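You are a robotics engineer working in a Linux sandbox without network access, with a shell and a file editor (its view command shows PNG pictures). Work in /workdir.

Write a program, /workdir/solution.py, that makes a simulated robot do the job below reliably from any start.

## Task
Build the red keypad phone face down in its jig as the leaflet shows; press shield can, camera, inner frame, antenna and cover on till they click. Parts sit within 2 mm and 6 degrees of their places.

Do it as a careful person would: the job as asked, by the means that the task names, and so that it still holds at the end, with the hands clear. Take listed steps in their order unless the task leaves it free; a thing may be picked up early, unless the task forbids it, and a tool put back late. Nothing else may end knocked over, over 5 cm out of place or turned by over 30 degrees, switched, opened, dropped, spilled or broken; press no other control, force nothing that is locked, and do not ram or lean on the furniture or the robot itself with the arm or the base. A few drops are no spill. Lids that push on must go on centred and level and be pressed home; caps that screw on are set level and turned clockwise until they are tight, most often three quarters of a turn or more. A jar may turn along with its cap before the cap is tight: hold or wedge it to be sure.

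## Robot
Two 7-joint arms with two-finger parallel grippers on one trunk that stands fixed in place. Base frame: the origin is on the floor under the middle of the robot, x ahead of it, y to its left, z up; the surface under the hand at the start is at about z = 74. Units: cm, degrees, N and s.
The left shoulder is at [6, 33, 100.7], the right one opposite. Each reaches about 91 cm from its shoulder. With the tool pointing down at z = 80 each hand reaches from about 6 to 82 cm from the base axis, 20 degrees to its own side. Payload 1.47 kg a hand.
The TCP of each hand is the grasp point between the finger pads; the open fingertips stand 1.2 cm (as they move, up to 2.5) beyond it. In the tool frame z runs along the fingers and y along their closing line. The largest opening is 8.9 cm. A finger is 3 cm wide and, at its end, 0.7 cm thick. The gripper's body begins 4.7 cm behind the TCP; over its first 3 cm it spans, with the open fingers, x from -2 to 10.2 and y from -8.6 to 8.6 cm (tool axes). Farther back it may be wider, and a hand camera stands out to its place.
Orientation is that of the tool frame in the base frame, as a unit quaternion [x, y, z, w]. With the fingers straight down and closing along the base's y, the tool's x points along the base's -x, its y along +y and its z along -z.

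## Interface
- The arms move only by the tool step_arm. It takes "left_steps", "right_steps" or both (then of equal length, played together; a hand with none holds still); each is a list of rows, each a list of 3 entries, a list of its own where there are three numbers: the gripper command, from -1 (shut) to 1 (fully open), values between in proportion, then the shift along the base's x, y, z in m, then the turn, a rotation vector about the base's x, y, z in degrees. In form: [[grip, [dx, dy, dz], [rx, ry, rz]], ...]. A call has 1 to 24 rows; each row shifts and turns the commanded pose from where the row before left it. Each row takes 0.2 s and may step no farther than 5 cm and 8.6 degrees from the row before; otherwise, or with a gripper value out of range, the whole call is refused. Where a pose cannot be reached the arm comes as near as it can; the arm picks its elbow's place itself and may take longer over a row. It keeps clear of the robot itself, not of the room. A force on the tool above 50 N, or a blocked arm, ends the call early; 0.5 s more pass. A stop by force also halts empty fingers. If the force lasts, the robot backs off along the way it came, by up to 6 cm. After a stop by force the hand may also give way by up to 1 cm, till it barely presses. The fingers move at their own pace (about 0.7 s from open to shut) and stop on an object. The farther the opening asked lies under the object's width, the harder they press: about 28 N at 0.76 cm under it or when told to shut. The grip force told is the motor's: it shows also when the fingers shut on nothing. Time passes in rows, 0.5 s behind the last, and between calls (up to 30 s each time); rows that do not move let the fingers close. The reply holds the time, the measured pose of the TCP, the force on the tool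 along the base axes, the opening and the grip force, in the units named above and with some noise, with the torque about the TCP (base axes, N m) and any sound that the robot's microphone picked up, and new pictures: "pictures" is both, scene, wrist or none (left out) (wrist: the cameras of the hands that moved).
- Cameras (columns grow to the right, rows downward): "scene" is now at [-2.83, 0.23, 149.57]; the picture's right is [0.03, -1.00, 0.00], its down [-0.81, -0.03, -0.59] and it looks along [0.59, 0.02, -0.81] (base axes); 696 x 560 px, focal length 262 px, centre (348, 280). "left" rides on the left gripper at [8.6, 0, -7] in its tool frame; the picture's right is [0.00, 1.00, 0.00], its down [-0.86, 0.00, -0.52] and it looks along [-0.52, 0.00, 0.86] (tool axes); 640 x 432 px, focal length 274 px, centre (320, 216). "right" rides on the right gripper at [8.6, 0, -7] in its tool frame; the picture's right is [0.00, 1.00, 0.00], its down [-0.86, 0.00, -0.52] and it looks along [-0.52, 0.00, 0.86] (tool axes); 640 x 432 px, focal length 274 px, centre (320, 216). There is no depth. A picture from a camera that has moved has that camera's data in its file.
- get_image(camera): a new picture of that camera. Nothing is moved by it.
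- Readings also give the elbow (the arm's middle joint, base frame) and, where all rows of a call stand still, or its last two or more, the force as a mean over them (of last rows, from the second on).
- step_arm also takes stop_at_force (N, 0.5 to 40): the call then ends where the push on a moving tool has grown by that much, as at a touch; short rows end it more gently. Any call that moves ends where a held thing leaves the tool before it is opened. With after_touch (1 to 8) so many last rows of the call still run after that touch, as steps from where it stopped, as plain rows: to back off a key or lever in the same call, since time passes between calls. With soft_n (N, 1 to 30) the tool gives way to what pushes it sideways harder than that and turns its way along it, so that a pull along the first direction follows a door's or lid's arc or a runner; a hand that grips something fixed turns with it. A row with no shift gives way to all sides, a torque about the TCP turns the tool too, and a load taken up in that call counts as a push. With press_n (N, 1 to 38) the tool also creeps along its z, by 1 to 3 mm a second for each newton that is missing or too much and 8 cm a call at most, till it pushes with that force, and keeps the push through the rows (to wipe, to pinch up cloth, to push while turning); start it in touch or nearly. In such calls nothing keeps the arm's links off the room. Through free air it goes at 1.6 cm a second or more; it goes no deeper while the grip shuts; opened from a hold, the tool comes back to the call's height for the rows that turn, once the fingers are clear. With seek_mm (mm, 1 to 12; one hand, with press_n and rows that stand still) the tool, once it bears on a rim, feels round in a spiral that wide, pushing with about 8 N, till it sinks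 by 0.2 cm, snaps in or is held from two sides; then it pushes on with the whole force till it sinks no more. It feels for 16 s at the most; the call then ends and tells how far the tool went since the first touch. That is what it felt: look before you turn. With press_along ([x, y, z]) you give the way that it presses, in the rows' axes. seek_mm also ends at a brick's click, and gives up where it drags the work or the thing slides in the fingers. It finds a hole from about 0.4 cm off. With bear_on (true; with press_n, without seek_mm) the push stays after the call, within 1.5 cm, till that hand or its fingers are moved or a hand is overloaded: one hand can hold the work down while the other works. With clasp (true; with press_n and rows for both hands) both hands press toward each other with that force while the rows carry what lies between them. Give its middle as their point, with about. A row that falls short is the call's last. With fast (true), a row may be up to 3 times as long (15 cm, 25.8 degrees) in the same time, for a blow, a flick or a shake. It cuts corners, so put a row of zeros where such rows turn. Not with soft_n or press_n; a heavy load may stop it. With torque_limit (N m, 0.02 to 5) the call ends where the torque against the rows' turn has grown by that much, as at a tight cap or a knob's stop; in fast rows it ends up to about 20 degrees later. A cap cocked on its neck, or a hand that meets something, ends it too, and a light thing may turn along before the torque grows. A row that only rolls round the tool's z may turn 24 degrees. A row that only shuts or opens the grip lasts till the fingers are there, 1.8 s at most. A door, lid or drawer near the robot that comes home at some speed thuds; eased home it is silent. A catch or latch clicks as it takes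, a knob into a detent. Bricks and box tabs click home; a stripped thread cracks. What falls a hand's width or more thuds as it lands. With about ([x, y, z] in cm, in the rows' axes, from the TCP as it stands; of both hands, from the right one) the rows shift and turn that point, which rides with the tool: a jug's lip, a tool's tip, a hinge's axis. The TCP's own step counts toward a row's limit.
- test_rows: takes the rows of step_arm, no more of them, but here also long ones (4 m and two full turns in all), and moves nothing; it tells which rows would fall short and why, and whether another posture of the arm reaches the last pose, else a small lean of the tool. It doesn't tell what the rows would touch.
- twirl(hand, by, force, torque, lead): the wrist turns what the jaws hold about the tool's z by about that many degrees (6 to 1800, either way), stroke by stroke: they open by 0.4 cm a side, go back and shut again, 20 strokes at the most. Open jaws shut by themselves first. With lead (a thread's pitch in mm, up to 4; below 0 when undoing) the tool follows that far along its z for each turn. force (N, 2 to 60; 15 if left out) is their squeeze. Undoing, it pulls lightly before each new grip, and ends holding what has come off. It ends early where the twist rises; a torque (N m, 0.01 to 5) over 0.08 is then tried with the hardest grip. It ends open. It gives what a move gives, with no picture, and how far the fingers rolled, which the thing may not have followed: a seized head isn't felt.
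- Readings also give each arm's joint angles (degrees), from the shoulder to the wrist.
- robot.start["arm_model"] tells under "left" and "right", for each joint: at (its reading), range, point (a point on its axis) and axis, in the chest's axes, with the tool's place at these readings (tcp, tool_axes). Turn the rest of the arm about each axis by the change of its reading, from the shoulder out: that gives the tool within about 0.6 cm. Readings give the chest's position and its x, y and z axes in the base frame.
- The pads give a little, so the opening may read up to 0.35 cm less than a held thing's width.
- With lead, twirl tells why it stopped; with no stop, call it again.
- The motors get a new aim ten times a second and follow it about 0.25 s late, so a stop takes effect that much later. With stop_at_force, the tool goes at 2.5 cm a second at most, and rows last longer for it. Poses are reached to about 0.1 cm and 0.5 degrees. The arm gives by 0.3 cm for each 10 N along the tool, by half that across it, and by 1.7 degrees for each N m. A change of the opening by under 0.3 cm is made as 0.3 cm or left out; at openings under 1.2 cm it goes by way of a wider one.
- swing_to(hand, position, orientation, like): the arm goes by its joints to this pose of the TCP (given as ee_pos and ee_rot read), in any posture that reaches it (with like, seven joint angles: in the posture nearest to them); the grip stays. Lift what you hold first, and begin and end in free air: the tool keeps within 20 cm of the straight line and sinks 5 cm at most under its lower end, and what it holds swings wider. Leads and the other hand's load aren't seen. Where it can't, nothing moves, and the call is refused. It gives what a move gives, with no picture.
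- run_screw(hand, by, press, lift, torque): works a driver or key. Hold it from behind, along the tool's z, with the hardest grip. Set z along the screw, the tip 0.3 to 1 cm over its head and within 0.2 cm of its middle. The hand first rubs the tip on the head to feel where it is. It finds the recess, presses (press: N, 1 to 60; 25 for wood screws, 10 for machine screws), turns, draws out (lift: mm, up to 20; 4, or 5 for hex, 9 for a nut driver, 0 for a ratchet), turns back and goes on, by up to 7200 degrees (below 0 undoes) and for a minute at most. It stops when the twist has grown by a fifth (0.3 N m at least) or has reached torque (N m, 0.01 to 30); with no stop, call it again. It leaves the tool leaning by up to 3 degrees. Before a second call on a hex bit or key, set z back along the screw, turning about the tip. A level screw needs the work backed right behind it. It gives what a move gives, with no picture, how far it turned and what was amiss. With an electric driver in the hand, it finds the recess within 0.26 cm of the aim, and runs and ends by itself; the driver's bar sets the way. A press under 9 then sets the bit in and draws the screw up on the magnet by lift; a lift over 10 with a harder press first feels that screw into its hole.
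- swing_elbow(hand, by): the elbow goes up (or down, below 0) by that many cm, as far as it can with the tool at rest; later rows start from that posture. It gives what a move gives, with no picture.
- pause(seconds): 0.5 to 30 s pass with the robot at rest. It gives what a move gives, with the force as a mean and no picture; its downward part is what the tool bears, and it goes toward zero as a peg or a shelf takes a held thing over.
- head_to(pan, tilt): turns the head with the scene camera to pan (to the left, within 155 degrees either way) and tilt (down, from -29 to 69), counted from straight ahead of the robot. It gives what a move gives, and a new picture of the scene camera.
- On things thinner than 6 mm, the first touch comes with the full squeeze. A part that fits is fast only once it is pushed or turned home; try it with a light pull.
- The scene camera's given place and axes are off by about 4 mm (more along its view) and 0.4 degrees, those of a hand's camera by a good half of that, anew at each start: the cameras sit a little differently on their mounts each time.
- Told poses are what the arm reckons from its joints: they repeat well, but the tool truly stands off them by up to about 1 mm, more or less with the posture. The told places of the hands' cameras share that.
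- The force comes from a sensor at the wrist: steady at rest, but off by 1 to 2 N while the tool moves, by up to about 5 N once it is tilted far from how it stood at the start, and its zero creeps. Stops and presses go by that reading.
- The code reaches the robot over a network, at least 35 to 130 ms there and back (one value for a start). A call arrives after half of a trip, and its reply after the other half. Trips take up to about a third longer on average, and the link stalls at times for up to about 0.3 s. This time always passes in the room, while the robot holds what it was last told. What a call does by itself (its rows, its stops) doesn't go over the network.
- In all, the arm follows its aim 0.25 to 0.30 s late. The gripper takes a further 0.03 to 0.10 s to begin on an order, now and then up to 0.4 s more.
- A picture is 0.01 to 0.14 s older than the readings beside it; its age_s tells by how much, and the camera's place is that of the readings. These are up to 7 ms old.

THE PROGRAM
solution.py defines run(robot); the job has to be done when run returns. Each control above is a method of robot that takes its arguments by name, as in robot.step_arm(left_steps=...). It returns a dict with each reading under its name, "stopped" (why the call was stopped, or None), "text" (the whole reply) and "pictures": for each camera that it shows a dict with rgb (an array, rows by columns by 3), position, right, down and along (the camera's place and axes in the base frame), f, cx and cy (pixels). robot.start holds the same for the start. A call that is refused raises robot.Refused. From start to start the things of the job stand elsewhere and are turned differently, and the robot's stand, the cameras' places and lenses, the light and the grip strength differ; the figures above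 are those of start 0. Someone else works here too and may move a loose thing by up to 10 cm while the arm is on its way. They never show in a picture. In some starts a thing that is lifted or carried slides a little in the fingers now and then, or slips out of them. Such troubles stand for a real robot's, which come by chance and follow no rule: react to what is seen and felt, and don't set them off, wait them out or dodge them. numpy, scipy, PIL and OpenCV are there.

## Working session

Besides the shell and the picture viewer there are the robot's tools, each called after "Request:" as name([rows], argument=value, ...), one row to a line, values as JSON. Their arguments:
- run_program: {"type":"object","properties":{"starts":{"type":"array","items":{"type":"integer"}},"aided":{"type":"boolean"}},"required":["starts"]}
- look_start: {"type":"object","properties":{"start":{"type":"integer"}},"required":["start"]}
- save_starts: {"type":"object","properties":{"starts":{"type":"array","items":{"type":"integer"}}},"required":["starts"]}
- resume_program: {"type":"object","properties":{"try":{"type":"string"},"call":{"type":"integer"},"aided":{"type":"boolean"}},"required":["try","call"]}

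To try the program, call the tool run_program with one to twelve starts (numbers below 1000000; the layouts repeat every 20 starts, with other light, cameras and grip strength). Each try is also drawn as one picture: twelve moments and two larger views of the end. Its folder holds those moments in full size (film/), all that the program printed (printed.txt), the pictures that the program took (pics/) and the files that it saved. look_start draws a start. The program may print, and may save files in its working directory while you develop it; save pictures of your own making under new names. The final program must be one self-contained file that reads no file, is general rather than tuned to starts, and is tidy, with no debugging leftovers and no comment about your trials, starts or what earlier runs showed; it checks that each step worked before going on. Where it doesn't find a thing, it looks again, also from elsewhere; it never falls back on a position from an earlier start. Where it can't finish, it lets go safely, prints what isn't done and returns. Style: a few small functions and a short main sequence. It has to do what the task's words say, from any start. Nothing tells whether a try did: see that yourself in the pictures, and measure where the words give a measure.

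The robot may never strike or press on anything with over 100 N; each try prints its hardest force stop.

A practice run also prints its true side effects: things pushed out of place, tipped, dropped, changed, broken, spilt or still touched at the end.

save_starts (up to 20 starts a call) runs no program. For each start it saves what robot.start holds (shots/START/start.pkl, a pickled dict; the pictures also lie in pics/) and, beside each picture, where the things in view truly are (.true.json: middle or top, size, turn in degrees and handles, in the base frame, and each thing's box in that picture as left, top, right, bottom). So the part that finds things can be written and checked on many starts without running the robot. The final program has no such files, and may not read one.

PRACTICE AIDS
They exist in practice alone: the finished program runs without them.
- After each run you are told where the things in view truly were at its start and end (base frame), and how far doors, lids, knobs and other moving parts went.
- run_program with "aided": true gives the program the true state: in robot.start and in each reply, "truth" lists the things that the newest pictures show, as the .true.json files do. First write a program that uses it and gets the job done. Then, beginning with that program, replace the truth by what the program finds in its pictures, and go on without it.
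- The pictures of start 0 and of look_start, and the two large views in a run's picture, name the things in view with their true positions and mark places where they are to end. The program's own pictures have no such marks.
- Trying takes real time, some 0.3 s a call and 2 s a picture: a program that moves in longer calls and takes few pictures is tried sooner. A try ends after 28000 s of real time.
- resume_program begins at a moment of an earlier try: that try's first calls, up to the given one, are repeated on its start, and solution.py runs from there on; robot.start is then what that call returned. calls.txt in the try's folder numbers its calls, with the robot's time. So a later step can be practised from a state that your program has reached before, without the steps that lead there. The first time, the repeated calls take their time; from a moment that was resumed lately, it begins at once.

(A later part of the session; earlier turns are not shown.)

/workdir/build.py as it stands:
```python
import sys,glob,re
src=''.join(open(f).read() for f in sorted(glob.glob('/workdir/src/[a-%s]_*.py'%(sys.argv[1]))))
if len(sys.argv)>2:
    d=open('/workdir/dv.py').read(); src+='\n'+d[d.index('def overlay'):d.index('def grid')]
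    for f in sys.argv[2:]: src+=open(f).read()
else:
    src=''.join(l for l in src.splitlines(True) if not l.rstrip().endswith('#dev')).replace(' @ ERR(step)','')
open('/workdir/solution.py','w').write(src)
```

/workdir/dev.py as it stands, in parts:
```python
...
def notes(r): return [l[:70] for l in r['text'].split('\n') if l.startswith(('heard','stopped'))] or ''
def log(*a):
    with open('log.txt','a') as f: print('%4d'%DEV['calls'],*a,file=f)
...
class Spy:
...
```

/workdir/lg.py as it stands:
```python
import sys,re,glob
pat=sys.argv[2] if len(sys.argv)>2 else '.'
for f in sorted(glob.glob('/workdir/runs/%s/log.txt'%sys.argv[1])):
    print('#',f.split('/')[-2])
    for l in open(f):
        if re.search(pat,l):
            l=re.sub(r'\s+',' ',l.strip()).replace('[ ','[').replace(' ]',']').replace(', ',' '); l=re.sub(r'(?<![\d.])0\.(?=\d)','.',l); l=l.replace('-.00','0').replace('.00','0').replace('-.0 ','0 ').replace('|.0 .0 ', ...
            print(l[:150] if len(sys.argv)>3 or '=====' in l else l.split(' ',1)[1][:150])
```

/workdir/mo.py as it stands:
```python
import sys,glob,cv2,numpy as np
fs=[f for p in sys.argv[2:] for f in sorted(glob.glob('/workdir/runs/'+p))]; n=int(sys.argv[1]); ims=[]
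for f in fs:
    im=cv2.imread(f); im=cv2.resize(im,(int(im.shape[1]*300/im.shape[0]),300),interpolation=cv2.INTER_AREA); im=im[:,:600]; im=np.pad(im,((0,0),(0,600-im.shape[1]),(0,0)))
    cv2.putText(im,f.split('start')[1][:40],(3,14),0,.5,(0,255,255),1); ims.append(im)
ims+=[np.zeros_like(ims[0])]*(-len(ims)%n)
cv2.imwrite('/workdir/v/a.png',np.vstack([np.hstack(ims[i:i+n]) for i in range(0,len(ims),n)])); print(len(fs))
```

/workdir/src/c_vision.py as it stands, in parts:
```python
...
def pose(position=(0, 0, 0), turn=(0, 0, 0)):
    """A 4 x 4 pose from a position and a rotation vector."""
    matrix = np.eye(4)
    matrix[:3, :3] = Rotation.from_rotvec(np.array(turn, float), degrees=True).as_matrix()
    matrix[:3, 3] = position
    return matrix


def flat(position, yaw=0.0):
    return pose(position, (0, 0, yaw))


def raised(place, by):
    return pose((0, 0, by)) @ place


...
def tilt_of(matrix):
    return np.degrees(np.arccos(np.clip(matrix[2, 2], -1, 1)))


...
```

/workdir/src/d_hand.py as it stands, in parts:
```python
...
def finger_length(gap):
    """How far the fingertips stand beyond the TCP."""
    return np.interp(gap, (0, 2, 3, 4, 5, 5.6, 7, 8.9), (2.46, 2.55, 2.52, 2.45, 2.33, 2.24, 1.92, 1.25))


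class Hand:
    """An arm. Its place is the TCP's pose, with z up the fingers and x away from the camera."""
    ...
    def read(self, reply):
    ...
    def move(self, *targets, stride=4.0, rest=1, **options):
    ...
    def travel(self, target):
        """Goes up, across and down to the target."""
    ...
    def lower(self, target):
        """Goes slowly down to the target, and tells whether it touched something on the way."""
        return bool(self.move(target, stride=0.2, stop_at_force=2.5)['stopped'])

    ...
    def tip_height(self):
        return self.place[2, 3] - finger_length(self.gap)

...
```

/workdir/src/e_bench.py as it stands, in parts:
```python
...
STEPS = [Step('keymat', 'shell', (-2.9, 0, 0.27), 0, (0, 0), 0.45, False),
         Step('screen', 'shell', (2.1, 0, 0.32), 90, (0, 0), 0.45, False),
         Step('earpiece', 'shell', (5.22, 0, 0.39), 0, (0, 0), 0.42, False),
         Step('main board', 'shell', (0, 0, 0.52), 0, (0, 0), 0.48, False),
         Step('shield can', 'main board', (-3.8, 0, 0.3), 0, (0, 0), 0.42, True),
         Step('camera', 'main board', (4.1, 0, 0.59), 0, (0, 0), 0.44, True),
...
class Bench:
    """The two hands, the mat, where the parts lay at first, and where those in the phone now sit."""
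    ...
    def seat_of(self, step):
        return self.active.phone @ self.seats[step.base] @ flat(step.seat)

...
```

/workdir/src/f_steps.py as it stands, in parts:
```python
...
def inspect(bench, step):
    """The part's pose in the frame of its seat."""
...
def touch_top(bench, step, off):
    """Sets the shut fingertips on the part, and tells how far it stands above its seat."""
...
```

```bash
cd /workdir && python lg.py '016_start54' '.' 1 | head -60; python lg.py '016_start58' '.' 1 | sed -n '/= motor/,$p' | head -30; python lg.py '016_start49' '.' 1 | sed -n '/= battery/,$p' | head -40
```

```text
# 016_start54
29 cal right [44.10 -60 75.33|-.0] .86 [.23 -.18 .49|-.2 .1 .3]
29 cal right [44.10 -60 75.33|-.0] .86 [.22 -.19 .49|-.2 .2 .3]
29 cal right [44.10 -60 75.33|-.0] .86 [.22 -.18 .49|-.2 .2 .3]
29 cal right [44.10 -60 75.33|-.0] .86 [.23 -.19 .49|-.2 .2 .3]
45 cal left [43.99 -6.02 75.36|.1] .89 [-.08 -.47 .14|-.3 -.2 .0]
45 cal left [43.99 -6.02 75.36|.1] .89 [-.08 -.47 .14|-.3 -.2 .0]
45 cal left [43.99 -6.02 75.36|.1] .89 [-.08 -.47 .14|-.3 -.2 .0]
45 cal left [43.99 -6.02 75.36|.1] .89 [-.08 -.47 .14|-.3 -.2 .0]
45 ===== keymat 136
51 found right [33.08 -16.51 75.70|.0] .94
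58 gap 4.51 4.48
63 held [-.12 -.04 -.07|.2 .8 .4] .90
63 base [0 -.02 0|-.0] .79
70 down .55 [.02 .04]
84 base [.01 .01 0|.0] .84
84 LOOK [.16 -.03 .11|.4 -2.6 -.0] .92
87 FEEL .18
88 STROKE [-.46 .02] .16
93 base [-.01 0 0|.0] .84
93 LOOK [.18 .03 .12|.4 -2.6 .0] .91
96 FEEL .19
97 STROKE [-.48 -.08] .16
102 base [.01 .01 0|-.0] .85
102 LOOK [.18 .04 .14|.2 -2.7 -.0] .90
105 FEEL .20
106 STROKE [-.49 -.08] .16
111 base [0 -.01 0|-.0] .84
111 LOOK [.18 .05 .14|.2 -2.5 .0] .88
114 FEEL .18
115 STROKE [-.47 -.1] .17
120 base [0 .01 0|.0] .84
120 LOOK [.18 .05 .15|.2 -2.6 -.0] .90
123 FEEL .20
124 STROKE [-.48 -.09] .17
129 base [0 -.01 0|-.0] .86
129 LOOK [.18 .05 .13|.2 -2.6 .1] .90
132 FEEL .19
133 STROKE [-.48 -.09] .16
138 base [.01 .01 0|.0] .84
138 LOOK [.19 .05 .12|.3 -2.8 -.0] .90
141 FEEL .19
142 STROKE [-.49 -.1] .17
147 base [0 0 0|.0] .85
147 LOOK [.18 .04 .12|.3 -2.6 -.0] .90
150 FEEL .18
151 STROKE [-.48 -.09] .17
152 TROUBLE it did not go into its seat
162 found right [41.42 -5.95 75.79|.4] .67
166 base [-.01 0 0|.0] .83
166 LOOK [.18 .05 .14|.3 -2.5 .0] .89
169 FEEL .18
170 STROKE [-.48 -.1] .17
175 base [0 0 0|.0] .83
175 LOOK [.18 .05 .15|.3 -2.4 .1] .88
178 FEEL .19
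179 STROKE [-.47 -.1] .16
184 base [-.01 -.02 0|-.0] .83
184 LOOK [.17 .04 .15|.2 -2.6 .0] .92
187 FEEL .18
362 ===== motor 1032
366 found right [49.03 -19.38 75.93|.2] .85
373 gap 1.48 1.5
378 held [.02 -.02 0|-.0] .78
378 base [0 .03 0|.2] .65
389 down .24 [.02 .02]
399 base [0 -.05 0|-.6] .65
399 LOOK [.08 -.13 .04|-2.4 -4.5 -.8] .56
402 FEEL .22
403 STROKE [-.28 .28] .29
408 base [-.03 .03 0|.4] .72
408 LOOK [.01 -.13 .07|-2.5 -2.9 -1.1] .62
411 FEEL .23
412 STROKE [-.09 .29] .27
417 base [0 .01 0|-.0] .78
417 LOOK [.01 -.15 .06|.2 -3.7 -1.2] .54
420 FEEL .23
421 STROKE [-.1 .29] .29
426 base [.03 .01 0|.1] .76
426 LOOK [-.02 -.17 .17|-.5 -3.0 -.7] .55
429 FEEL .24
430 STROKE [-.03 .32] .30
435 base [.04 -.01 0|.1] .80
435 LOOK [.23 -.04 -.18|.3 -3.0 -.2] .43
435 TROUBLE it was not seen in its place
445 found right [480 -2.64 76.59|.2] .46
449 found right [44.09 -5.15 75.74|-.2] .27
449 MOVED [43.98 -5.55 75.60|20.0] [48.87 -2.59 75.60|.0]
453 found right [47.98 -2.46 76.78|.4] .76
457 base [-.02 0 0|-.0] .81
567 ===== battery 1609
571 found right [31.02 -1.03 75.75|-.0] .87
582 gap 3.61 3.58
587 held [-.13 -.02 .01|0 -.1 -.2] .84
587 base [-.02 -.02 0|-.1] .80
597 down .31 [.08 .05]
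606 base [.03 .07 0|-.4] .81
606 LOOK [.05 -.09 .29|.7 -.7 .1] .75
609 FEEL .27
610 STROKE [-.2 .16] .26
615 base [0 .03 0|.1] .85
615 LOOK [.03 0 .31|-.4 1.8 -.2] .74
618 FEEL .26
619 STROKE [.24 .07] .29
624 base [.01 -.01 0|-.0] .85
624 LOOK [.17 0 .31|.3 1.8 -.2] .73
627 FEEL .24
628 STROKE [-.29 -.02] .26
633 base [-.02 -.01 0|-.0] .86
633 LOOK [.06 0 .31|.1 1.8 -.1] .73
636 FEEL .25
637 STROKE [.22 .03] .26
642 base [.04 .01 0|.0] .82
642 LOOK [.17 0 .32|-.3 1.8 -.1] .73
645 FEEL .26
646 STROKE [-.29 .05] .25
651 base [-.04 -.01 0|-.0] .86
651 LOOK [.14 .01 .27|-.3 1.2 -.2] .74
654 FEEL .26
655 STROKE [-.28 .01] .25
660 base [.02 .02 0|.1] .84
660 LOOK [-.04 -.02 .29|-.2 1.6 -.1] .74
663 FEEL .25
664 STROKE [.31 .08] .26
669 base [.02 0 0|-.0] .82
669 LOOK [.20 0 .29|.0 1.4 -.1] .74
672 FEEL .28
673 STROKE [-.33 -0.] .26
674 TROUBLE it did not go into its seat
684 found right [44.29 -10.89 77.11|-.3] .72
```

```bash
cd /workdir && python lg.py '016_start49' '.' 1 | sed -n '/= loudspeaker/,/= battery/p' | head -30;  python lg.py '016_start58' '.' 1 | sed -n '/= camera/,/= sim/p' | head -30; ls runs/016_start49 | grep -i batt | tr '\n' ' '; python mo.py 3 '016_start54/o0063_held*' '016_start54/o0084*' '016_start54/o0102*' '016_start58/o0378*' '016_start58/o0399_seat*' '016_start58/o0426_seat*' '016_start49/o0587_held*' '016_start49/o0606_seat*' '016_start49/o0615_seat*' '016_start49/o0624_seat*' '016_start49/o0660_seat*' '016_start49/o0669_seat*'
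```

```text
530 ===== loudspeaker 1522
534 found right [42.01 -21.51 75.68|.0] .79
545 gap 2.0 1.92
550 held [-.01 -.06 -.01|0 .8 .0] .86
550 base [.02 -.06 0|.2] .80
552 heard ['heard: pop' 'stopped in row 6 (right hand): the force on the tool changed by as muc']
553 down .22 [.08 .07]
563 base [.03 .01 0|.3] .76
563 LOOK [-.04 -.03 .05|-.4 1.4 -.3] .83
566 FEEL .01
567 ===== battery 1609
284 ===== camera 814
288 lies [(1526 0 0) (1473 0 0) (1468 0 0) (1461 178 80) (1433 178 0) (1431 178 70)]
288 block [39.73 -15.48 75.17|80.0] tilt 0 .94
288 found right [39.78 -15.46 75.12|79.4] .67
296 gap 1.2 1.185
301 held [.05 .13 0|.0 -.2 .1] .45
301 base [-.02 .01 0|.0] .74
306 down .15 [.06 .03]
313 base [-.06 -.09 0|-.1] .85
313 LOOK [.01 0 .15|-.1 -.1 -.6] .69
316 FEEL .11
317 heard ['heard: snap']
317 press 20 76.72 ['heard: snap']
318 ===== sim card 904
o0571_found_battery.jpg o0587_held_battery.jpg o0606_seat_battery.jpg o0615_seat_battery.jpg o0624_seat_battery.jpg o0633_seat_battery.jpg o0642_seat_battery.jpg o0651_seat_battery.jpg o0660_seat_battery.jpg o0669_seat_battery.jpg o0684_found_battery.jpg o0688_seat_battery.jpg o0697_seat_battery.jpg o0706_seat_battery.jpg o0715_seat_battery.jpg o0724_seat_battery.jpg o0733_seat_battery.jpg o0742_seat_battery.jpg o0751_seat_battery.jpg o0766_found_battery.jpg o0782_found_battery.jpg o0786_found_battery.jpg o0803_found_battery.jpg o0815_held_battery.jpg o0833_seat_battery.jpg 12
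```

View /workdir/v/a.png

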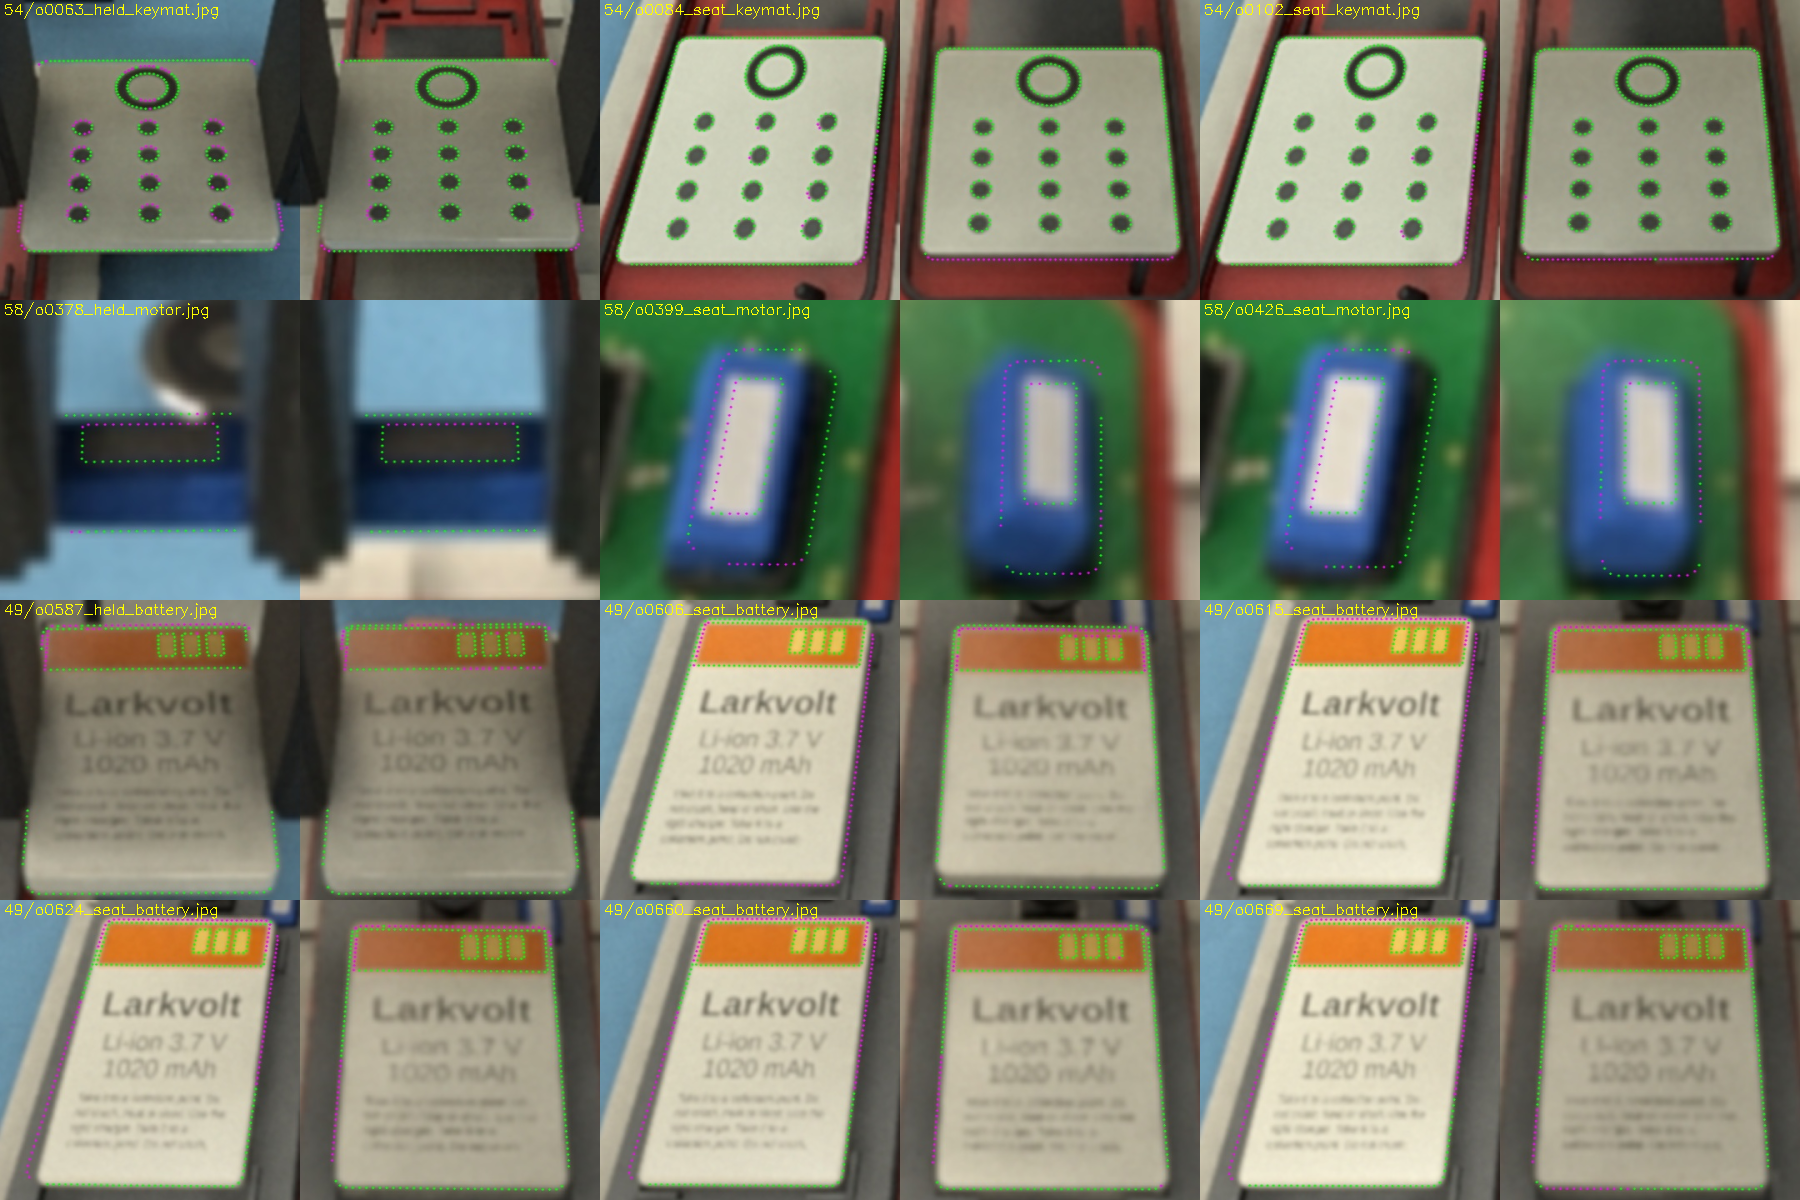

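```bash
cd /workdir && python lg.py '016_start49' '=====|LOOK|FEEL|STROKE|heard|press|down|held' 1 | sed -n '1,/= loudspeaker/p' | tail -42; grep -h heard runs/*/log.txt | grep -v snap | cut -c1-100; ls runs/016_start49/pics | awk -F_ '$1>540 && $1<660' | grep png | tr '\n' ' '
```

```text
331 LOOK [.02 0 .12|4.4 -2.3 .8] .66
334 FEEL .15
335 heard ['heard: snap']
335 press 20 76.72 ['heard: snap']
336 ===== sim card 958
355 held [-.08 -.02 0|.2 -1.4 -.6] .76
364 down .57 [0. .01]
372 LOOK [-.01 -.02 .11|.7 -2.0 .0] .96
375 FEEL .04
376 ===== motor 1064
394 held [-.04 -.04 0|0 .1 .3] .78
407 down .14 [.04 -.05]
424 LOOK [.07 .02 .37|2.1 -2.6 -.2] .72
427 FEEL .34
428 STROKE [-.25 -.07] .26
433 LOOK [-.01 -.18 .14|2.2 -3.5 -.3] .58
436 FEEL .23
437 STROKE [-.06 .32] .31
442 LOOK [.01 -.17 .10|.6 -3.4 -1.1] .62
445 FEEL .24
446 STROKE [-.1 .31] .32
451 LOOK [-.01 -.04 .13|.1 -1.8 -.5] .76
454 FEEL .06
455 ===== inner frame 1281
473 held [-.04 .02 -.02|.1 .0 -.6] .93
480 down .12 [-.03 -.03]
488 LOOK [-.12 .04 .16|.4 .2 .1] .89
491 FEEL .13
492 press 20 76.43
493 heard ['heard: snap']
493 press 28 76.33 ['heard: snap']
494 heard ['heard: pop']
494 ===== antenna 1407
495 heard ['heard: snap']
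514 held [.07 -.10 -.01|-.9 -.1 1.8] .55
517 down .23 [0. -.02]
520 heard ['heard: pop']
525 LOOK [-.14 -.01 .38|-8.7 -7.7 -6.5] .61
528 FEEL .11
529 heard ['heard: snap snap']
529 press 20 76.80 ['heard: snap snap']
530 ===== loudspeaker 1522
 494    heard ['heard: pop']
 520    heard ['heard: pop']
 552    heard ['heard: pop', 'stopped in row 6 (right hand): the force on the tool changed by as muc
549_right.png 551_right.png 564_right.png 566_right.png 575_right.png 577_right.png 585_right.png 587_right.png 601_right.png 603_right.png 614_right.png 616_right.png 623_right.png 625_right.png 639_right.png 641_right.png 659_right.png 
```

```bash
cd /workdir && python lg.py '016_start4[05]' '=====|LOOK|FEEL|TROUBLE|press|down' | awk '/=====/{printf "\n%s",$0;next}{printf " | %s",$0}' | cut -c1-420; python lg.py '016_start51' '=====|LOOK|FEEL|TROUBLE|press|down' | awk '/=====/{printf "\n%s",$0;next}{printf " | %s",$0}' | cut -c1-420
```

```text
 | # 016_start40
85 ===== keymat 235 | down .52 [0. .02] | LOOK [.11 -.04 .14|.2 -2.7 -.1] .93 | FEEL .14 | LOOK [.17 .02 .13|.3 -2.6 .0] .90 | FEEL .14 | LOOK [.17 .05 .16|.2 -2.4 .1] .90 | FEEL .12 | LOOK [.16 .04 .16|.2 -2.4 .1] .89 | FEEL .14 | LOOK [.16 .02 .16|.3 -2.6 .1] .91 | FEEL .13 | LOOK [.17 .03 .15|.3 -2.5 .0] .90 | FEEL .14 | LOOK [.17 .04 .16|.2 -2.4 -.0] .90 | FEEL .13 | LOOK [.17 .05 .14|.3 -2.4 .0] .88 | FEEL .12
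193 ===== screen 535 | down .58 [.01 .02] | LOOK [.04 -.02 .15|.1 -3.2 .3] .93 | FEEL 0 | LOOK [-.03 .04 .02|.2 -.3 -.0] .91 | FEEL 0
249 ===== earpiece 693 | down .40 [.06 .03] | LOOK [.02 -.01 -.03|.6 -3.4 .3] .82 | FEEL 0
286 ===== main board 792 | down .28 [.03 -.04] | LOOK [0 .04 .04|-.2 .1 -.1] .91 | FEEL -.02
322 ===== shield can 886 | down .11 [.03 .06] | LOOK [.03 .02 .11|.4 -.5 .3] .91 | FEEL .08 | press 20 76.14 ['heard: snap']
360 ===== camera 1001 | down .13 [.04 .09] | LOOK [.02 -.02 .16|.8 1.9 -.9] .82 | FEEL .10 | press 20 76.72 ['heard: snap']
406 ===== sim card 1115 | down .55 [.01 .01] | LOOK [0 -.12 .14|-3.6 -1.5 .5] .97 | FEEL .10 | LOOK [0 .03 .04|.1 -1.2 .0] .95 | FEEL -.01
458 ===== motor 1267 | down .26 [.11 .04] | LOOK [.09 .01 .21|.4 -9.3 1.7] .89 | FEEL .27 | LOOK [-.01 0 .04|2.0 -1.3 -.8] .91 | FEEL 0
513 ===== inner frame 1409 | down .12 [.04 -.02] | LOOK [.04 -.03 .14|-.2 -.1 -.2] .82 | FEEL .11 | press 20 76.34 ['heard: snap']
551 ===== antenna 1501 | down .08 [.06 -.02] | LOOK [.01 -.04 .18|.0 -1.0 .9] .89 | FEEL .09 | press 20 76.78 ['heard: snap']
586 ===== loudspeaker 1575 | down .18 [.1 .07] | LOOK [.02 -.01 0|-.8 1.1 -.0] .94 | FEEL -.03
624 ===== battery 1649 | down .31 [.07 .01] | LOOK [.03 .04 .30|.2 -.3 .0] .98 | FEEL .28 | LOOK [-.02 -.01 .13|4.3 -.3 .1] .90 | FEEL .15 | LOOK [-.02 -.06 -.01|.1 -.1 -.1] .88 | FEEL 0
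687 ===== cover 1807 | down .09 [.05 -.06] | LOOK [.03 -.10 .14|-.1 -.3 -.1] .97 | FEEL .17 | press 20 77.03 ['heard: snap'] | # 016_start45
45 ===== keymat 150 | down .57 [.06 .04] | LOOK [-.02 -.02 .03|.1 -.2 -.3] .91 | FEEL 0
93 ===== screen 270 | down .37 [.06 .03] | LOOK [.05 .01 -.01|.1 -.4 -.1] .84 | FEEL 0
135 ===== earpiece 395 | down .46 [.11 .1] | LOOK [.04 .04 -.07|-.4 -.8 .4] .92 | FEEL -.02
179 ===== main board 518 | down .26 [.03 -.04] | LOOK [-.06 .03 .06|-1.3 .1 .0] .74 | FEEL -.01
218 ===== shield can 633 | down .20 [.08 .02] | LOOK [-.03 0 .16|-.8 -.3 -.8] .91 | FEEL .13 | press 20 75.93 ['heard: snap']
267 ===== camera 793 | down .09 [.08 .04] | LOOK [.03 .03 .14|-3.3 3.6 -.5] .77 | FEEL .08 | press 20 76.49 ['heard: snap']
302 ===== sim card 892 | down .50 [.07 .06] | LOOK [-.01 -.03 .06|-.5 -.6 -1.0] .97 | FEEL .02
343 ===== motor 1012 | down .08 [.09 0.] | LOOK [.05 .01 .03|1.8 -1.4 -.5] .96 | FEEL -.01
383 ===== inner frame 1117 | down .29 [.03 -.02] | LOOK [-.02 -.05 .15|-.1 .0 -.6] .90 | FEEL .12 | press 20 76.16 ['heard: snap']
423 ===== antenna 1225 | down .06 [.02 -.01] | LOOK [.01 -.03 .16|-.3 -2.7 .5] .91 | FEEL .08 | press 20 76.57 ['heard: snap']
461 ===== loudspeaker 1325 | down .28 [.09 .02] | LOOK [-.02 -.02 .01|-.1 .3 .1] .95 | FEEL .02
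503 ===== battery 1419 | down .30 [.1 .08] | LOOK [.04 .01 .13|.1 -3.2 -.3] .97 | FEEL .25 | LOOK [-.08 -.02 0|-.1 -.2 -.2] .91 | FEEL .04
546 ===== cover 1524 | down .15 [.04 -.04] | LOOK [.02 -.01 .15|.3 -.6 .2] .77 | FEEL .14 | press 20 770 ['heard: snap']
 | # 016_start51
45 ===== keymat 146 | down .56 [.03 .06] | LOOK [.02 .01 .04|.2 -.1 .1] .86 | FEEL -.01
82 ===== screen 235 | down .42 [.02 -.01] | LOOK [.01 -.02 .04|-.2 -.2 -.4] .90 | FEEL .02
129 ===== earpiece 366 | down .39 [.07 .09] | LOOK [.02 -.01 -.02|-.5 -.9 -.4] .85 | FEEL .01
172 ===== main board 485 | down .23 [.04 -.04] | LOOK [.03 .03 .04|-2.2 .3 -.2] .77 | FEEL 0 | LOOK [.03 .05 .04|-.3 .1 .1] .87 | FEEL .01
222 ===== shield can 635 | down .14 [.03 .01] | LOOK [-.03 -.02 .14|-.1 -.2 .0] .93 | FEEL .10 | press 20 76.12 ['heard: snap']
261 ===== camera 755 | down .12 [-.02 .04] | LOOK [.01 -.01 .12|3.7 -1.4 .1] .76 | FEEL .10 | press 20 76.69 ['heard: snap']
302 ===== sim card 865 | down .53 [.04 .06] | LOOK [.05 .02 .12|.4 -7.8 2.0] .95 | FEEL .09 | LOOK [-.07 -.02 .09|-.3 -.5 -.2] .94 | FEEL .02
351 ===== motor 996 | down .11 [.01 -.01] | LOOK [0 -.02 -.02|-1.1 -2.2 -.8] .93 | FEEL 0
394 ===== inner frame 1103 | down .33 [.03 -.04] | LOOK [-.05 -.03 .28|.5 -1.5 .4] .83 | FEEL .21 | LOOK [-.08 -.02 .25|.5 -1.9 .3] .84 | FEEL .20 | LOOK [-.05 -.03 .26|.5 -1.7 .2] .88 | FEEL .21 | LOOK [-.07 -.05 .26|.4 -1.7 .2] .85 | FEEL .22 | LOOK [-.07 0 .21|.2 .3 .6] .87 | FEEL .13 | press 20 76.42 | press 28 76.32 ['heard: snap']
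474 ===== antenna 1366 | down .12 [-.01 .01] | LOOK [0 -.06 .15|-.5 -.5 -1.0] .99 | FEEL .13 | press 20 76.78 ['heard: snap']
516 ===== loudspeaker 1466 | down .21 [.05 .03] | LOOK [0 -.01 .02|-.7 .7 .1] .94 | FEEL -.02
559 ===== battery 1555 | down .27 [.1 .03] | LOOK [0 0 .11|.1 -3.2 .1] .95 | FEEL .22 | LOOK [-.10 .02 0|-.2 0 -.1] .94 | FEEL .04
610 ===== cover 1652 | down .16 [.01 -0.] | LOOK [.01 -.06 .16|.2 -.2 .2] .98 | FEEL .17 | press 20 77.02 ['heard: snap']
```

```bash
cd /workdir && cat > tb.py <<'E'
import glob,re,sys,numpy as np
from collections import defaultdict
N=lambda s:[float(x) for x in re.findall(r'-?\d+\.\d*',s)]
R=defaultdict(list); S=defaultdict(list)
for f in sorted(glob.glob('runs/%s/log.txt'%sys.argv[1])):
    T=open(f).read(); z0={s:N([l for l in T.split('\n') if ' cal '+s in l][-1])[2] for s in('left','right')}
    for blk in T.split('===== ')[1:]:
        name=re.match(r'[a-z ]+',blk).group().strip(); L=blk.split('\n')
        g=lambda k:[l[l.index(k):] for l in L if ' '+k in l]
        if not g('LOOK') or not g('held'): continue
        fo=g('found')[0]; h=N(g('held')[0]); lk=N(g('LOOK')[0]); fe=[N(l)[0] for l in g('FEEL')]
        R[name].append('%s z%+.2f h%+.2f%+.2f%+.2f L%+.2f%+.2f f%.2f n%d'%(f.split('start')[1][:2],N(fo)[2]-z0[fo.split()[1]],*h[:3],*lk[:2],fe[0],len(fe)))
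        if 'TROUBLE' not in blk and len(fe)<8: S[name].append(N(g('LOOK')[-1])[:6]+[fe[-1]])
for n in R:
    print(n,'| seated mean',np.round(np.mean(S[n],0),2),'sd',np.round(np.std(S[n],0),2)[[0,1,2,6]]); print('   '+' | '.join(R[n]).replace('0.','.'))
E
python tb.py '016*'
```

```text
keymat | seated mean [ 0.    0.    0.06  0.28 -0.2  -0.1   0.  ] sd [0.02 0.01 0.02 0.02]
   40 z+.39 h-.05-.06-.02 L+.11-.04 f.14 n8 | 45 z+.40 h-.05+.04-.00 L-.02-.02 f.00 n1 | 49 z+.41 h-.02-.10-.00 L+.02-.00 f.03 n1 | 51 z+.37 h-.06+.07+.01 L+.02+.01 f-.01 n1 | 54 z+.37 h-.12-.04-.07 L+.16-.03 f.18 n16 | 58 z+.45 h-.05+.05-.00 L-.01+.02 f-.01 n1
screen | seated mean [ 0.01  0.02  0.03 -0.02 -0.34 -0.16  0.01] sd [0.03 0.02 0.03 0.01]
   40 z+.28 h-.16-.02+.04 L+.04-.02 f.00 n2 | 45 z+.24 h-.06-.00+.01 L+.05+.01 f.00 n1 | 49 z+.23 h-.03+.01+.01 L+.03-.02 f.19 n2 | 51 z+.22 h+.06+.04-.00 L+.01-.02 f.02 n1 | 58 z+.25 h+.01+.02-.02 L+.02+.03 f.01 n1
earpiece | seated mean [ 0.03  0.02 -0.05 -0.2  -2.86  0.02  0.01] sd [0.01 0.02 0.03 0.02]
   40 z+.24 h-.03-.04-.00 L+.02-.01 f.00 n1 | 45 z+.27 h-.03+.07-.00 L+.04+.04 f-.02 n1 | 49 z+.24 h+.07-.07-.00 L+.01+.02 f.05 n2 | 51 z+.27 h-.06+.04-.01 L+.02-.01 f.01 n1 | 58 z+.26 h+.08+.07+.00 L-.03+.03 f.13 n2
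main board | seated mean [ 0.    0.02  0.05 -0.58  0.08 -0.04  0.01] sd [0.04 0.03 0.02 0.02]
   40 z+.04 h-.02-.02-.00 L+.00+.04 f-.02 n1 | 45 z+.03 h-.00+.05-.05 L-.06+.03 f-.01 n1 | 49 z+.06 h-.06-.06-.05 L+.01-.03 f.03 n4 | 51 z+.05 h+.02+.01-.02 L+.03+.03 f-.00 n2 | 58 z+.04 h+.03-.03+.01 L-.03+.03 f.01 n2
shield can | seated mean [-0.01 -0.    0.16 -0.1  -0.22 -0.06  0.11] sd [0.02 0.01 0.03 0.02]
   40 z+.00 h-.04-.07-.01 L+.03+.02 f.08 n1 | 45 z-.05 h-.02+.03+.01 L-.03+.00 f.13 n1 | 49 z-.01 h+.12-.07-.00 L-.01+.00 f.14 n1 | 51 z-.02 h-.02+.06+.00 L-.03-.02 f.10 n1 | 58 z-.01 h-.00+.11-.00 L-.01-.01 f.10 n1
camera | seated mean [ 0.02 -0.    0.14  1.1   0.34 -0.22  0.11] sd [0.01 0.02 0.02 0.02]
   40 z-.22 h+.02-.01+.00 L+.02-.02 f.10 n1 | 45 z-.14 h-.04+.01-.00 L+.03+.03 f.08 n1 | 49 z+.44 h+.01+.05-.00 L+.02-.00 f.15 n1 | 51 z-.24 h-.04+.07+.01 L+.01-.01 f.10 n1 | 58 z-.24 h+.05+.13-.00 L+.01+.00 f.11 n1
sim card | seated mean [-0.03 -0.    0.08  0.12 -1.5  -0.22  0.02] sd [0.03 0.02 0.03 0.02]
   40 z+.03 h-.06-.10+.00 L+.00-.12 f.10 n2 | 45 z+.12 h-.09+.03+.00 L-.01-.03 f.02 n1 | 49 z+.11 h-.08-.02+.00 L-.01-.02 f.04 n1 | 51 z+.03 h-.02+.09-.00 L+.05+.02 f.09 n2 | 58 z+.11 h-.06+.06+.00 L+.09-.05 f.17 n2
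motor | seated mean [ 0.01 -0.01  0.05  0.7  -1.68 -0.65  0.01] sd [0.02 0.02 0.05 0.03]
   40 z+.56 h-.12-.02-.00 L+.09+.01 f.27 n2 | 45 z+.55 h-.02+.01-.00 L+.05+.01 f-.01 n1 | 49 z+.54 h-.04-.04+.00 L+.07+.02 f.34 n4 | 51 z+.60 h-.01-.03-.00 L+.00-.02 f.00 n1 | 58 z+.57 h+.02-.02-.00 L+.08-.13 f.22 n4
inner frame | seated mean [-0.04 -0.01  0.16  0.08  0.1  -0.03  0.12] sd [0.06 0.03 0.03 0.01]
   40 z-.32 h+.00-.08-.00 L+.04-.03 f.11 n1 | 45 z-.35 h+.03+.03-.03 L-.02-.05 f.12 n1 | 49 z-.32 h-.04+.02-.02 L-.12+.04 f.13 n1 | 51 z-.31 h+.07+.02-.02 L-.05-.03 f.21 n5
antenna | seated mean [-0.03 -0.04  0.22 -2.38 -2.98 -1.52  0.1 ] sd [0.06 0.02 0.09 0.02]
   40 z+.38 h+.00-.10-.00 L+.01-.04 f.09 n1 | 45 z+.39 h+.03+.06-.00 L+.01-.03 f.08 n1 | 49 z+.42 h+.07-.10-.01 L-.14-.01 f.11 n1 | 51 z+.35 h+.01+.05-.01 L+.00-.06 f.13 n1
loudspeaker | seated mean [-0.01 -0.02  0.02 -0.5   0.88 -0.02 -0.  ] sd [0.02 0.01 0.02 0.02]
   40 z+.30 h+.08-.11+.00 L+.02-.01 f-.03 n1 | 45 z+.35 h+.03+.01+.01 L-.02-.02 f.02 n1 | 49 z+.35 h-.01-.06-.01 L-.04-.03 f.01 n1 | 51 z+.31 h+.00+.10+.01 L+.00-.01 f-.02 n1
battery | seated mean [-0.07 -0.02 -0.   -0.07 -0.1  -0.13  0.03] sd [0.03 0.03 0.   0.02]
   40 z+.42 h-.01-.07-.01 L+.03+.04 f.28 n3 | 45 z+.43 h+.05+.02-.01 L+.04+.01 f.25 n2 | 49 z+.42 h-.13-.02+.01 L+.05-.09 f.27 n16 | 51 z+.42 h+.03+.09+.01 L-.00-.00 f.22 n2
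cover | seated mean [ 0.02 -0.06  0.15  0.13 -0.37  0.1   0.16] sd [0.01 0.04 0.01 0.01]
   40 z+.73 h-.07+.05-.01 L+.03-.10 f.17 n1 | 45 z+.67 h+.05-.02-.01 L+.02-.01 f.14 n1 | 51 z+.42 h+.03+.03-.01 L+.01-.06 f.17 n1
```

```bash
cd /workdir && for r in 21 22 32 38; do python lg.py "014_start$r" '=====|LOOK|FEEL|STROKE' | sed -n '/= keymat/,/= screen/p' | tr '\n' '|' | cut -c1-700; echo; done; sed -n 80,90p runs/016_start54/calls.txt
cat > res.py <<'E'

import re
def restore(robot,run,upto,side):
    def parse(s):
        v=[float(x) for x in re.findall(r'-?\d+\.\d+',s)]; return pose(v[:3],v[3:6])
    hands=(Hand(robot,'left'),Hand(robot,'right')); b=Bench.__new__(Bench); b.hands=hands
    for h in hands:
        l=CAL[run][h.side].split('['); h.phone=parse(l[1]); h.mount=parse(l[2]); h.opening=h.gap
    b.active=hands[side=='right']; b.mat=hands[0].phone[:3,3]-(4,0,0); b.seats={'shell':np.eye(4)}; b.first_places={}; b.first_views=[]
    for s in STEPS:
        if s.name==upto: return b,s
        b.seats[s.name]=b.seats[s.base]@flat(s.seat)
E
cat > mkres.py <<'E'
import glob,sys,os
CAL={f.split('/')[1]:{s:[l.strip() for l in open(f) if ' cal '+s in l][-1] for s in('left','right')} for f in glob.glob('runs/%s/log.txt'%sys.argv[1])}
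open('cal_tmp.py','w').write('\nCAL=%r\n'%CAL); os.system('python build.py g dev.py res.py cal_tmp.py '+sys.argv[2])
E
cat > exp8.py <<'E'
def drag(bench,step,at,way,force):
    hand=bench.active; o=flat(at); h=touch_top(bench,step,o)
    hand.move(hand.place,rest=2,press_n=force)
    r=hand.move(pose((*way,0))@hand.place,stride=.05,rest=2,press_n=force)
    log('DRAG',at,way,force,'h %.2f -> %.2f'%(h,hand.tip_height()-bench.seat_of(step)[2,3]),r[hand.side+'_force'])
    hand.move(raised(hand.place,1.5),stride=.7)
def run(robot):
    robot=Spy(robot); bench,step=restore(robot,'016_start54','keymat','right'); hand=bench.active
    inspect(bench,step)
    for at,way,f in (((.17,0,.1),(-.5,0),2),((.17,0,.1),(-.5,0),10),((.17,0,.1),(-.7,.3),4),((-2.5,0,0),(-.5,0),4),((2.3,0,.2),(-.5,0),4)):
        drag(bench,step,at,way,f); off=inspect(bench,step)
        if tilt_of(off)<1.2: return
    hand.opening=0; S=bench.seat_of(step); p=S@flat((2.29+.17+.7+.3,0,finger_length(0)+.02),-90)
    hand.travel(raised(p,1.5)); log('lower',hand.lower(p))
    r=hand.move(pose((-.7,0,0))@hand.place,stride=.05,stop_at_force=5); log('push',(hand.place-p)[:3,3],notes(r),r[hand.side+'_force'])
    hand.move(raised(hand.place,1.5)); inspect(bench,step)
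E
python mkres.py '016_start54' exp8.py
```

```text
45 ===== keymat 138|LOOK [-.05 -.01 .12|.3 2.1 -.5] .91 T[51.1 -1.0 75.5] y-1 t2 [75.2 75.9]|FEEL -.04|STROKE [.34 -.01] -.01|LOOK [.05 .03 .02|.3 -.2 -.0] .93 T[51.2 -.9 75.5] y0 t0 [75.2 75.7]|FEEL 0|96 ===== screen 258|

45 ===== keymat 138|LOOK [.04 .04 .23|2.1 -2.4 -.2] .92 T[46.2 -5.9 75.6] y0 t3 [75.2 76.0]|FEEL .18|STROKE [-.28 -.26] -.01|LOOK [-.03 -.02 .08|.3 0 -.1] .86 T[46.1 -6.0 75.5] y0 t0 [75.2 75.7]|FEEL 0|95 ===== screen 264|

45 ===== keymat 142|LOOK [-.01 .05 .03|.2 -.2 .1] .84 T[41.1 -5.9 75.5] y0 t0 [75.2 75.7]|FEEL -.02|86 ===== screen 241|

45 ===== keymat 139|LOOK [.02 -.01 .07|.5 -.2 .0] .88 T[41.1 -1.0 75.5] y0 t0 [75.2 75.7]|FEEL -.01|85 ===== screen 238|

80 137.1 s step_arm
81 138.7 s step_arm
82 139.5 s step_arm
83 141.1 s step_arm
84 141.9 s step_arm
85 143.5 s step_arm
86 145.0 s step_arm
87 146.4 s step_arm
88 149.4 s step_arm
89 150.8 s step_arm
90 152.4 s step_arm
```

Request:
resume_program(try="016_start54", call=84, aided=true)

```text
start 54: the program ran to its end; ended at 224 s after 54 calls; force stops 0; side effects: none; picture: runs/017_start54/film.png
truly, at the start (base frame, cm): gold earpiece middle [42.0, -24.5, 75.5], turned -90.0 degrees; small screen middle [31.0, 12.5, 75.5], turned -90.0 degrees; white keymat middle [33.0, -16.5, 75.5], turned -90.0 degrees; green main board middle [44.5, 12.5, 75.5], turned -90.0 degrees; blue vibration motor middle [49.0, -24.5, 75.6], turned -90.0 degrees; yellow sim card middle [34.5, -25.0, 75.3], turned -90.0 degrees; round loudspeaker middle [42.0, -16.5, 75.5], turned -90.0 degrees; white battery pack middle [31.0, 4.0, 75.5], turned -90.0 degrees; shield can middle [49.0, -16.5, 75.2], turned -90.0 degrees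; grey inner frame middle [44.5, 4.0, 75.0], turned -90.0 degrees; orange antenna middle [49.0, -32.0, 75.5], turned -90.0 degrees; red battery cover middle [46.9, 22.1, 75.4], turned -77.0 degrees; red face shell middle [44.0, -6.0, 75.9], turned -90.0 degrees; blue job board middle [40.0, -6.0, 75.9], turned -90.0 degrees; keypad phone leaflet middle [69.1, 2.0, 87.3], turned -86.0 degrees
truly, at the end (base frame, cm): gold earpiece middle [42.0, -24.5, 75.5], turned -90.0 degrees; small screen middle [31.0, 12.5, 75.5], turned -90.0 degrees; white keymat middle [41.1, -5.9, 75.5], turned -90.0 degrees; green main board middle [44.5, 12.5, 75.5], turned -90.0 degrees; blue vibration motor middle [49.0, -24.5, 75.6], turned -90.0 degrees; yellow sim card middle [34.5, -25.0, 75.3], turned -90.0 degrees; round loudspeaker middle [42.0, -16.5, 75.5], turned -90.0 degrees; white battery pack middle [31.0, 4.0, 75.5], turned -90.0 degrees; shield can middle [49.0, -16.5, 75.2], turned -90.0 degrees; grey inner frame middle [44.5, 4.0, 75.0], turned -90.0 degrees; orange antenna middle [49.0, -32.0, 75.5], turned -90.0 degrees; red battery cover middle [46.9, 22.1, 75.4], turned -77.0 degrees; blue job board middle [40.0, -6.0, 75.9], turned -90.0 degrees; red face shell middle [44.0, -6.0, 75.9], turned -90.0 degrees; white usb lead middle [48.7, 55.3, 74.2]; keypad phone leaflet middle [69.1, 2.0, 87.3], turned -86.0 degrees
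```

```bash
cd /workdir && python lg.py '017*' . 1 | head -80; cat exp8.py
```

```text
# 017_start54
4 base [.02 .01 0|.0] .83
4 LOOK [.15 -.03 .13|.3 -2.7 -.0] .91 T[41.3 -6.0 75.6] y0 t2 [75.2 75.9]
9 DRAG (.17 0 .1) (-.5 0) 2 h .17 -> .17 [.3 -.2 2.4]
14 base [0 0 0|-.0] .85
14 LOOK [.17 .02 .16|.3 -2.6 .0] .90 T[41.3 -6.0 75.6] y0 t2 [75.2 75.9]
19 DRAG (.17 0 .1) (-.5 0) 10 h .19 -> .14 [3.7 -2.8 10.0]
24 base [0 -.01 0|.0] .82
24 LOOK [.18 .05 .14|.3 -2.6 .0] .89 T[41.3 -5.9 75.6] y0 t2 [75.2 75.9]
29 DRAG (.17 0 .1) (-.7 .3) 4 h .18 -> .17 [1.1 -.7 3.6]
34 base [0 .02 0|-.0] .85
34 LOOK [.18 .05 .14|.2 -2.6 .0] .88 T[41.3 -5.9 75.6] y0 t2 [75.2 75.9]
39 DRAG (-2.5 0 0) (-.5 0) 4 h .18 -> .18 [1.6 .9 3.0]
44 base [-.01 .02 0|.0] .83
44 LOOK [.17 .04 .17|.3 -2.6 -.1] .90 T[41.3 -5.9 75.6] y0 t2 [75.2 75.9]
49 DRAG (2.3 0 .2) (-.5 0) 4 h .21 -> .05 [.5 -1.0 4.1]
54 base [.02 0 0|-.0] .83
54 LOOK [-.05 .04 .04|.3 -.3 .0] .91 T[41.1 -5.9 75.5] y0 t0 [75.2 75.7]
def drag(bench,step,at,way,force):
    hand=bench.active; o=flat(at); h=touch_top(bench,step,o)
    hand.move(hand.place,rest=2,press_n=force)
    r=hand.move(pose((*way,0))@hand.place,stride=.05,rest=2,press_n=force)
    log('DRAG',at,way,force,'h %.2f -> %.2f'%(h,hand.tip_height()-bench.seat_of(step)[2,3]),r[hand.side+'_force'])
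    hand.move(raised(hand.place,1.5),stride=.7)
def run(robot):
    robot=Spy(robot); bench,step=restore(robot,'016_start54','keymat','right'); hand=bench.active
    inspect(bench,step)
    for at,way,f in (((.17,0,.1),(-.5,0),2),((.17,0,.1),(-.5,0),10),((.17,0,.1),(-.7,.3),4),((-2.5,0,0),(-.5,0),4),((2.3,0,.2),(-.5,0),4)):
        drag(bench,step,at,way,f); off=inspect(bench,step)
        if tilt_of(off)<1.2: return
    hand.opening=0; S=bench.seat_of(step); p=S@flat((2.29+.17+.7+.3,0,finger_length(0)+.02),-90)
    hand.travel(raised(p,1.5)); log('lower',hand.lower(p))
    r=hand.move(pose((-.7,0,0))@hand.place,stride=.05,stop_at_force=5); log('push',(hand.place-p)[:3,3],notes(r),r[hand.side+'_force'])
    hand.move(raised(hand.place,1.5)); inspect(bench,step)
```

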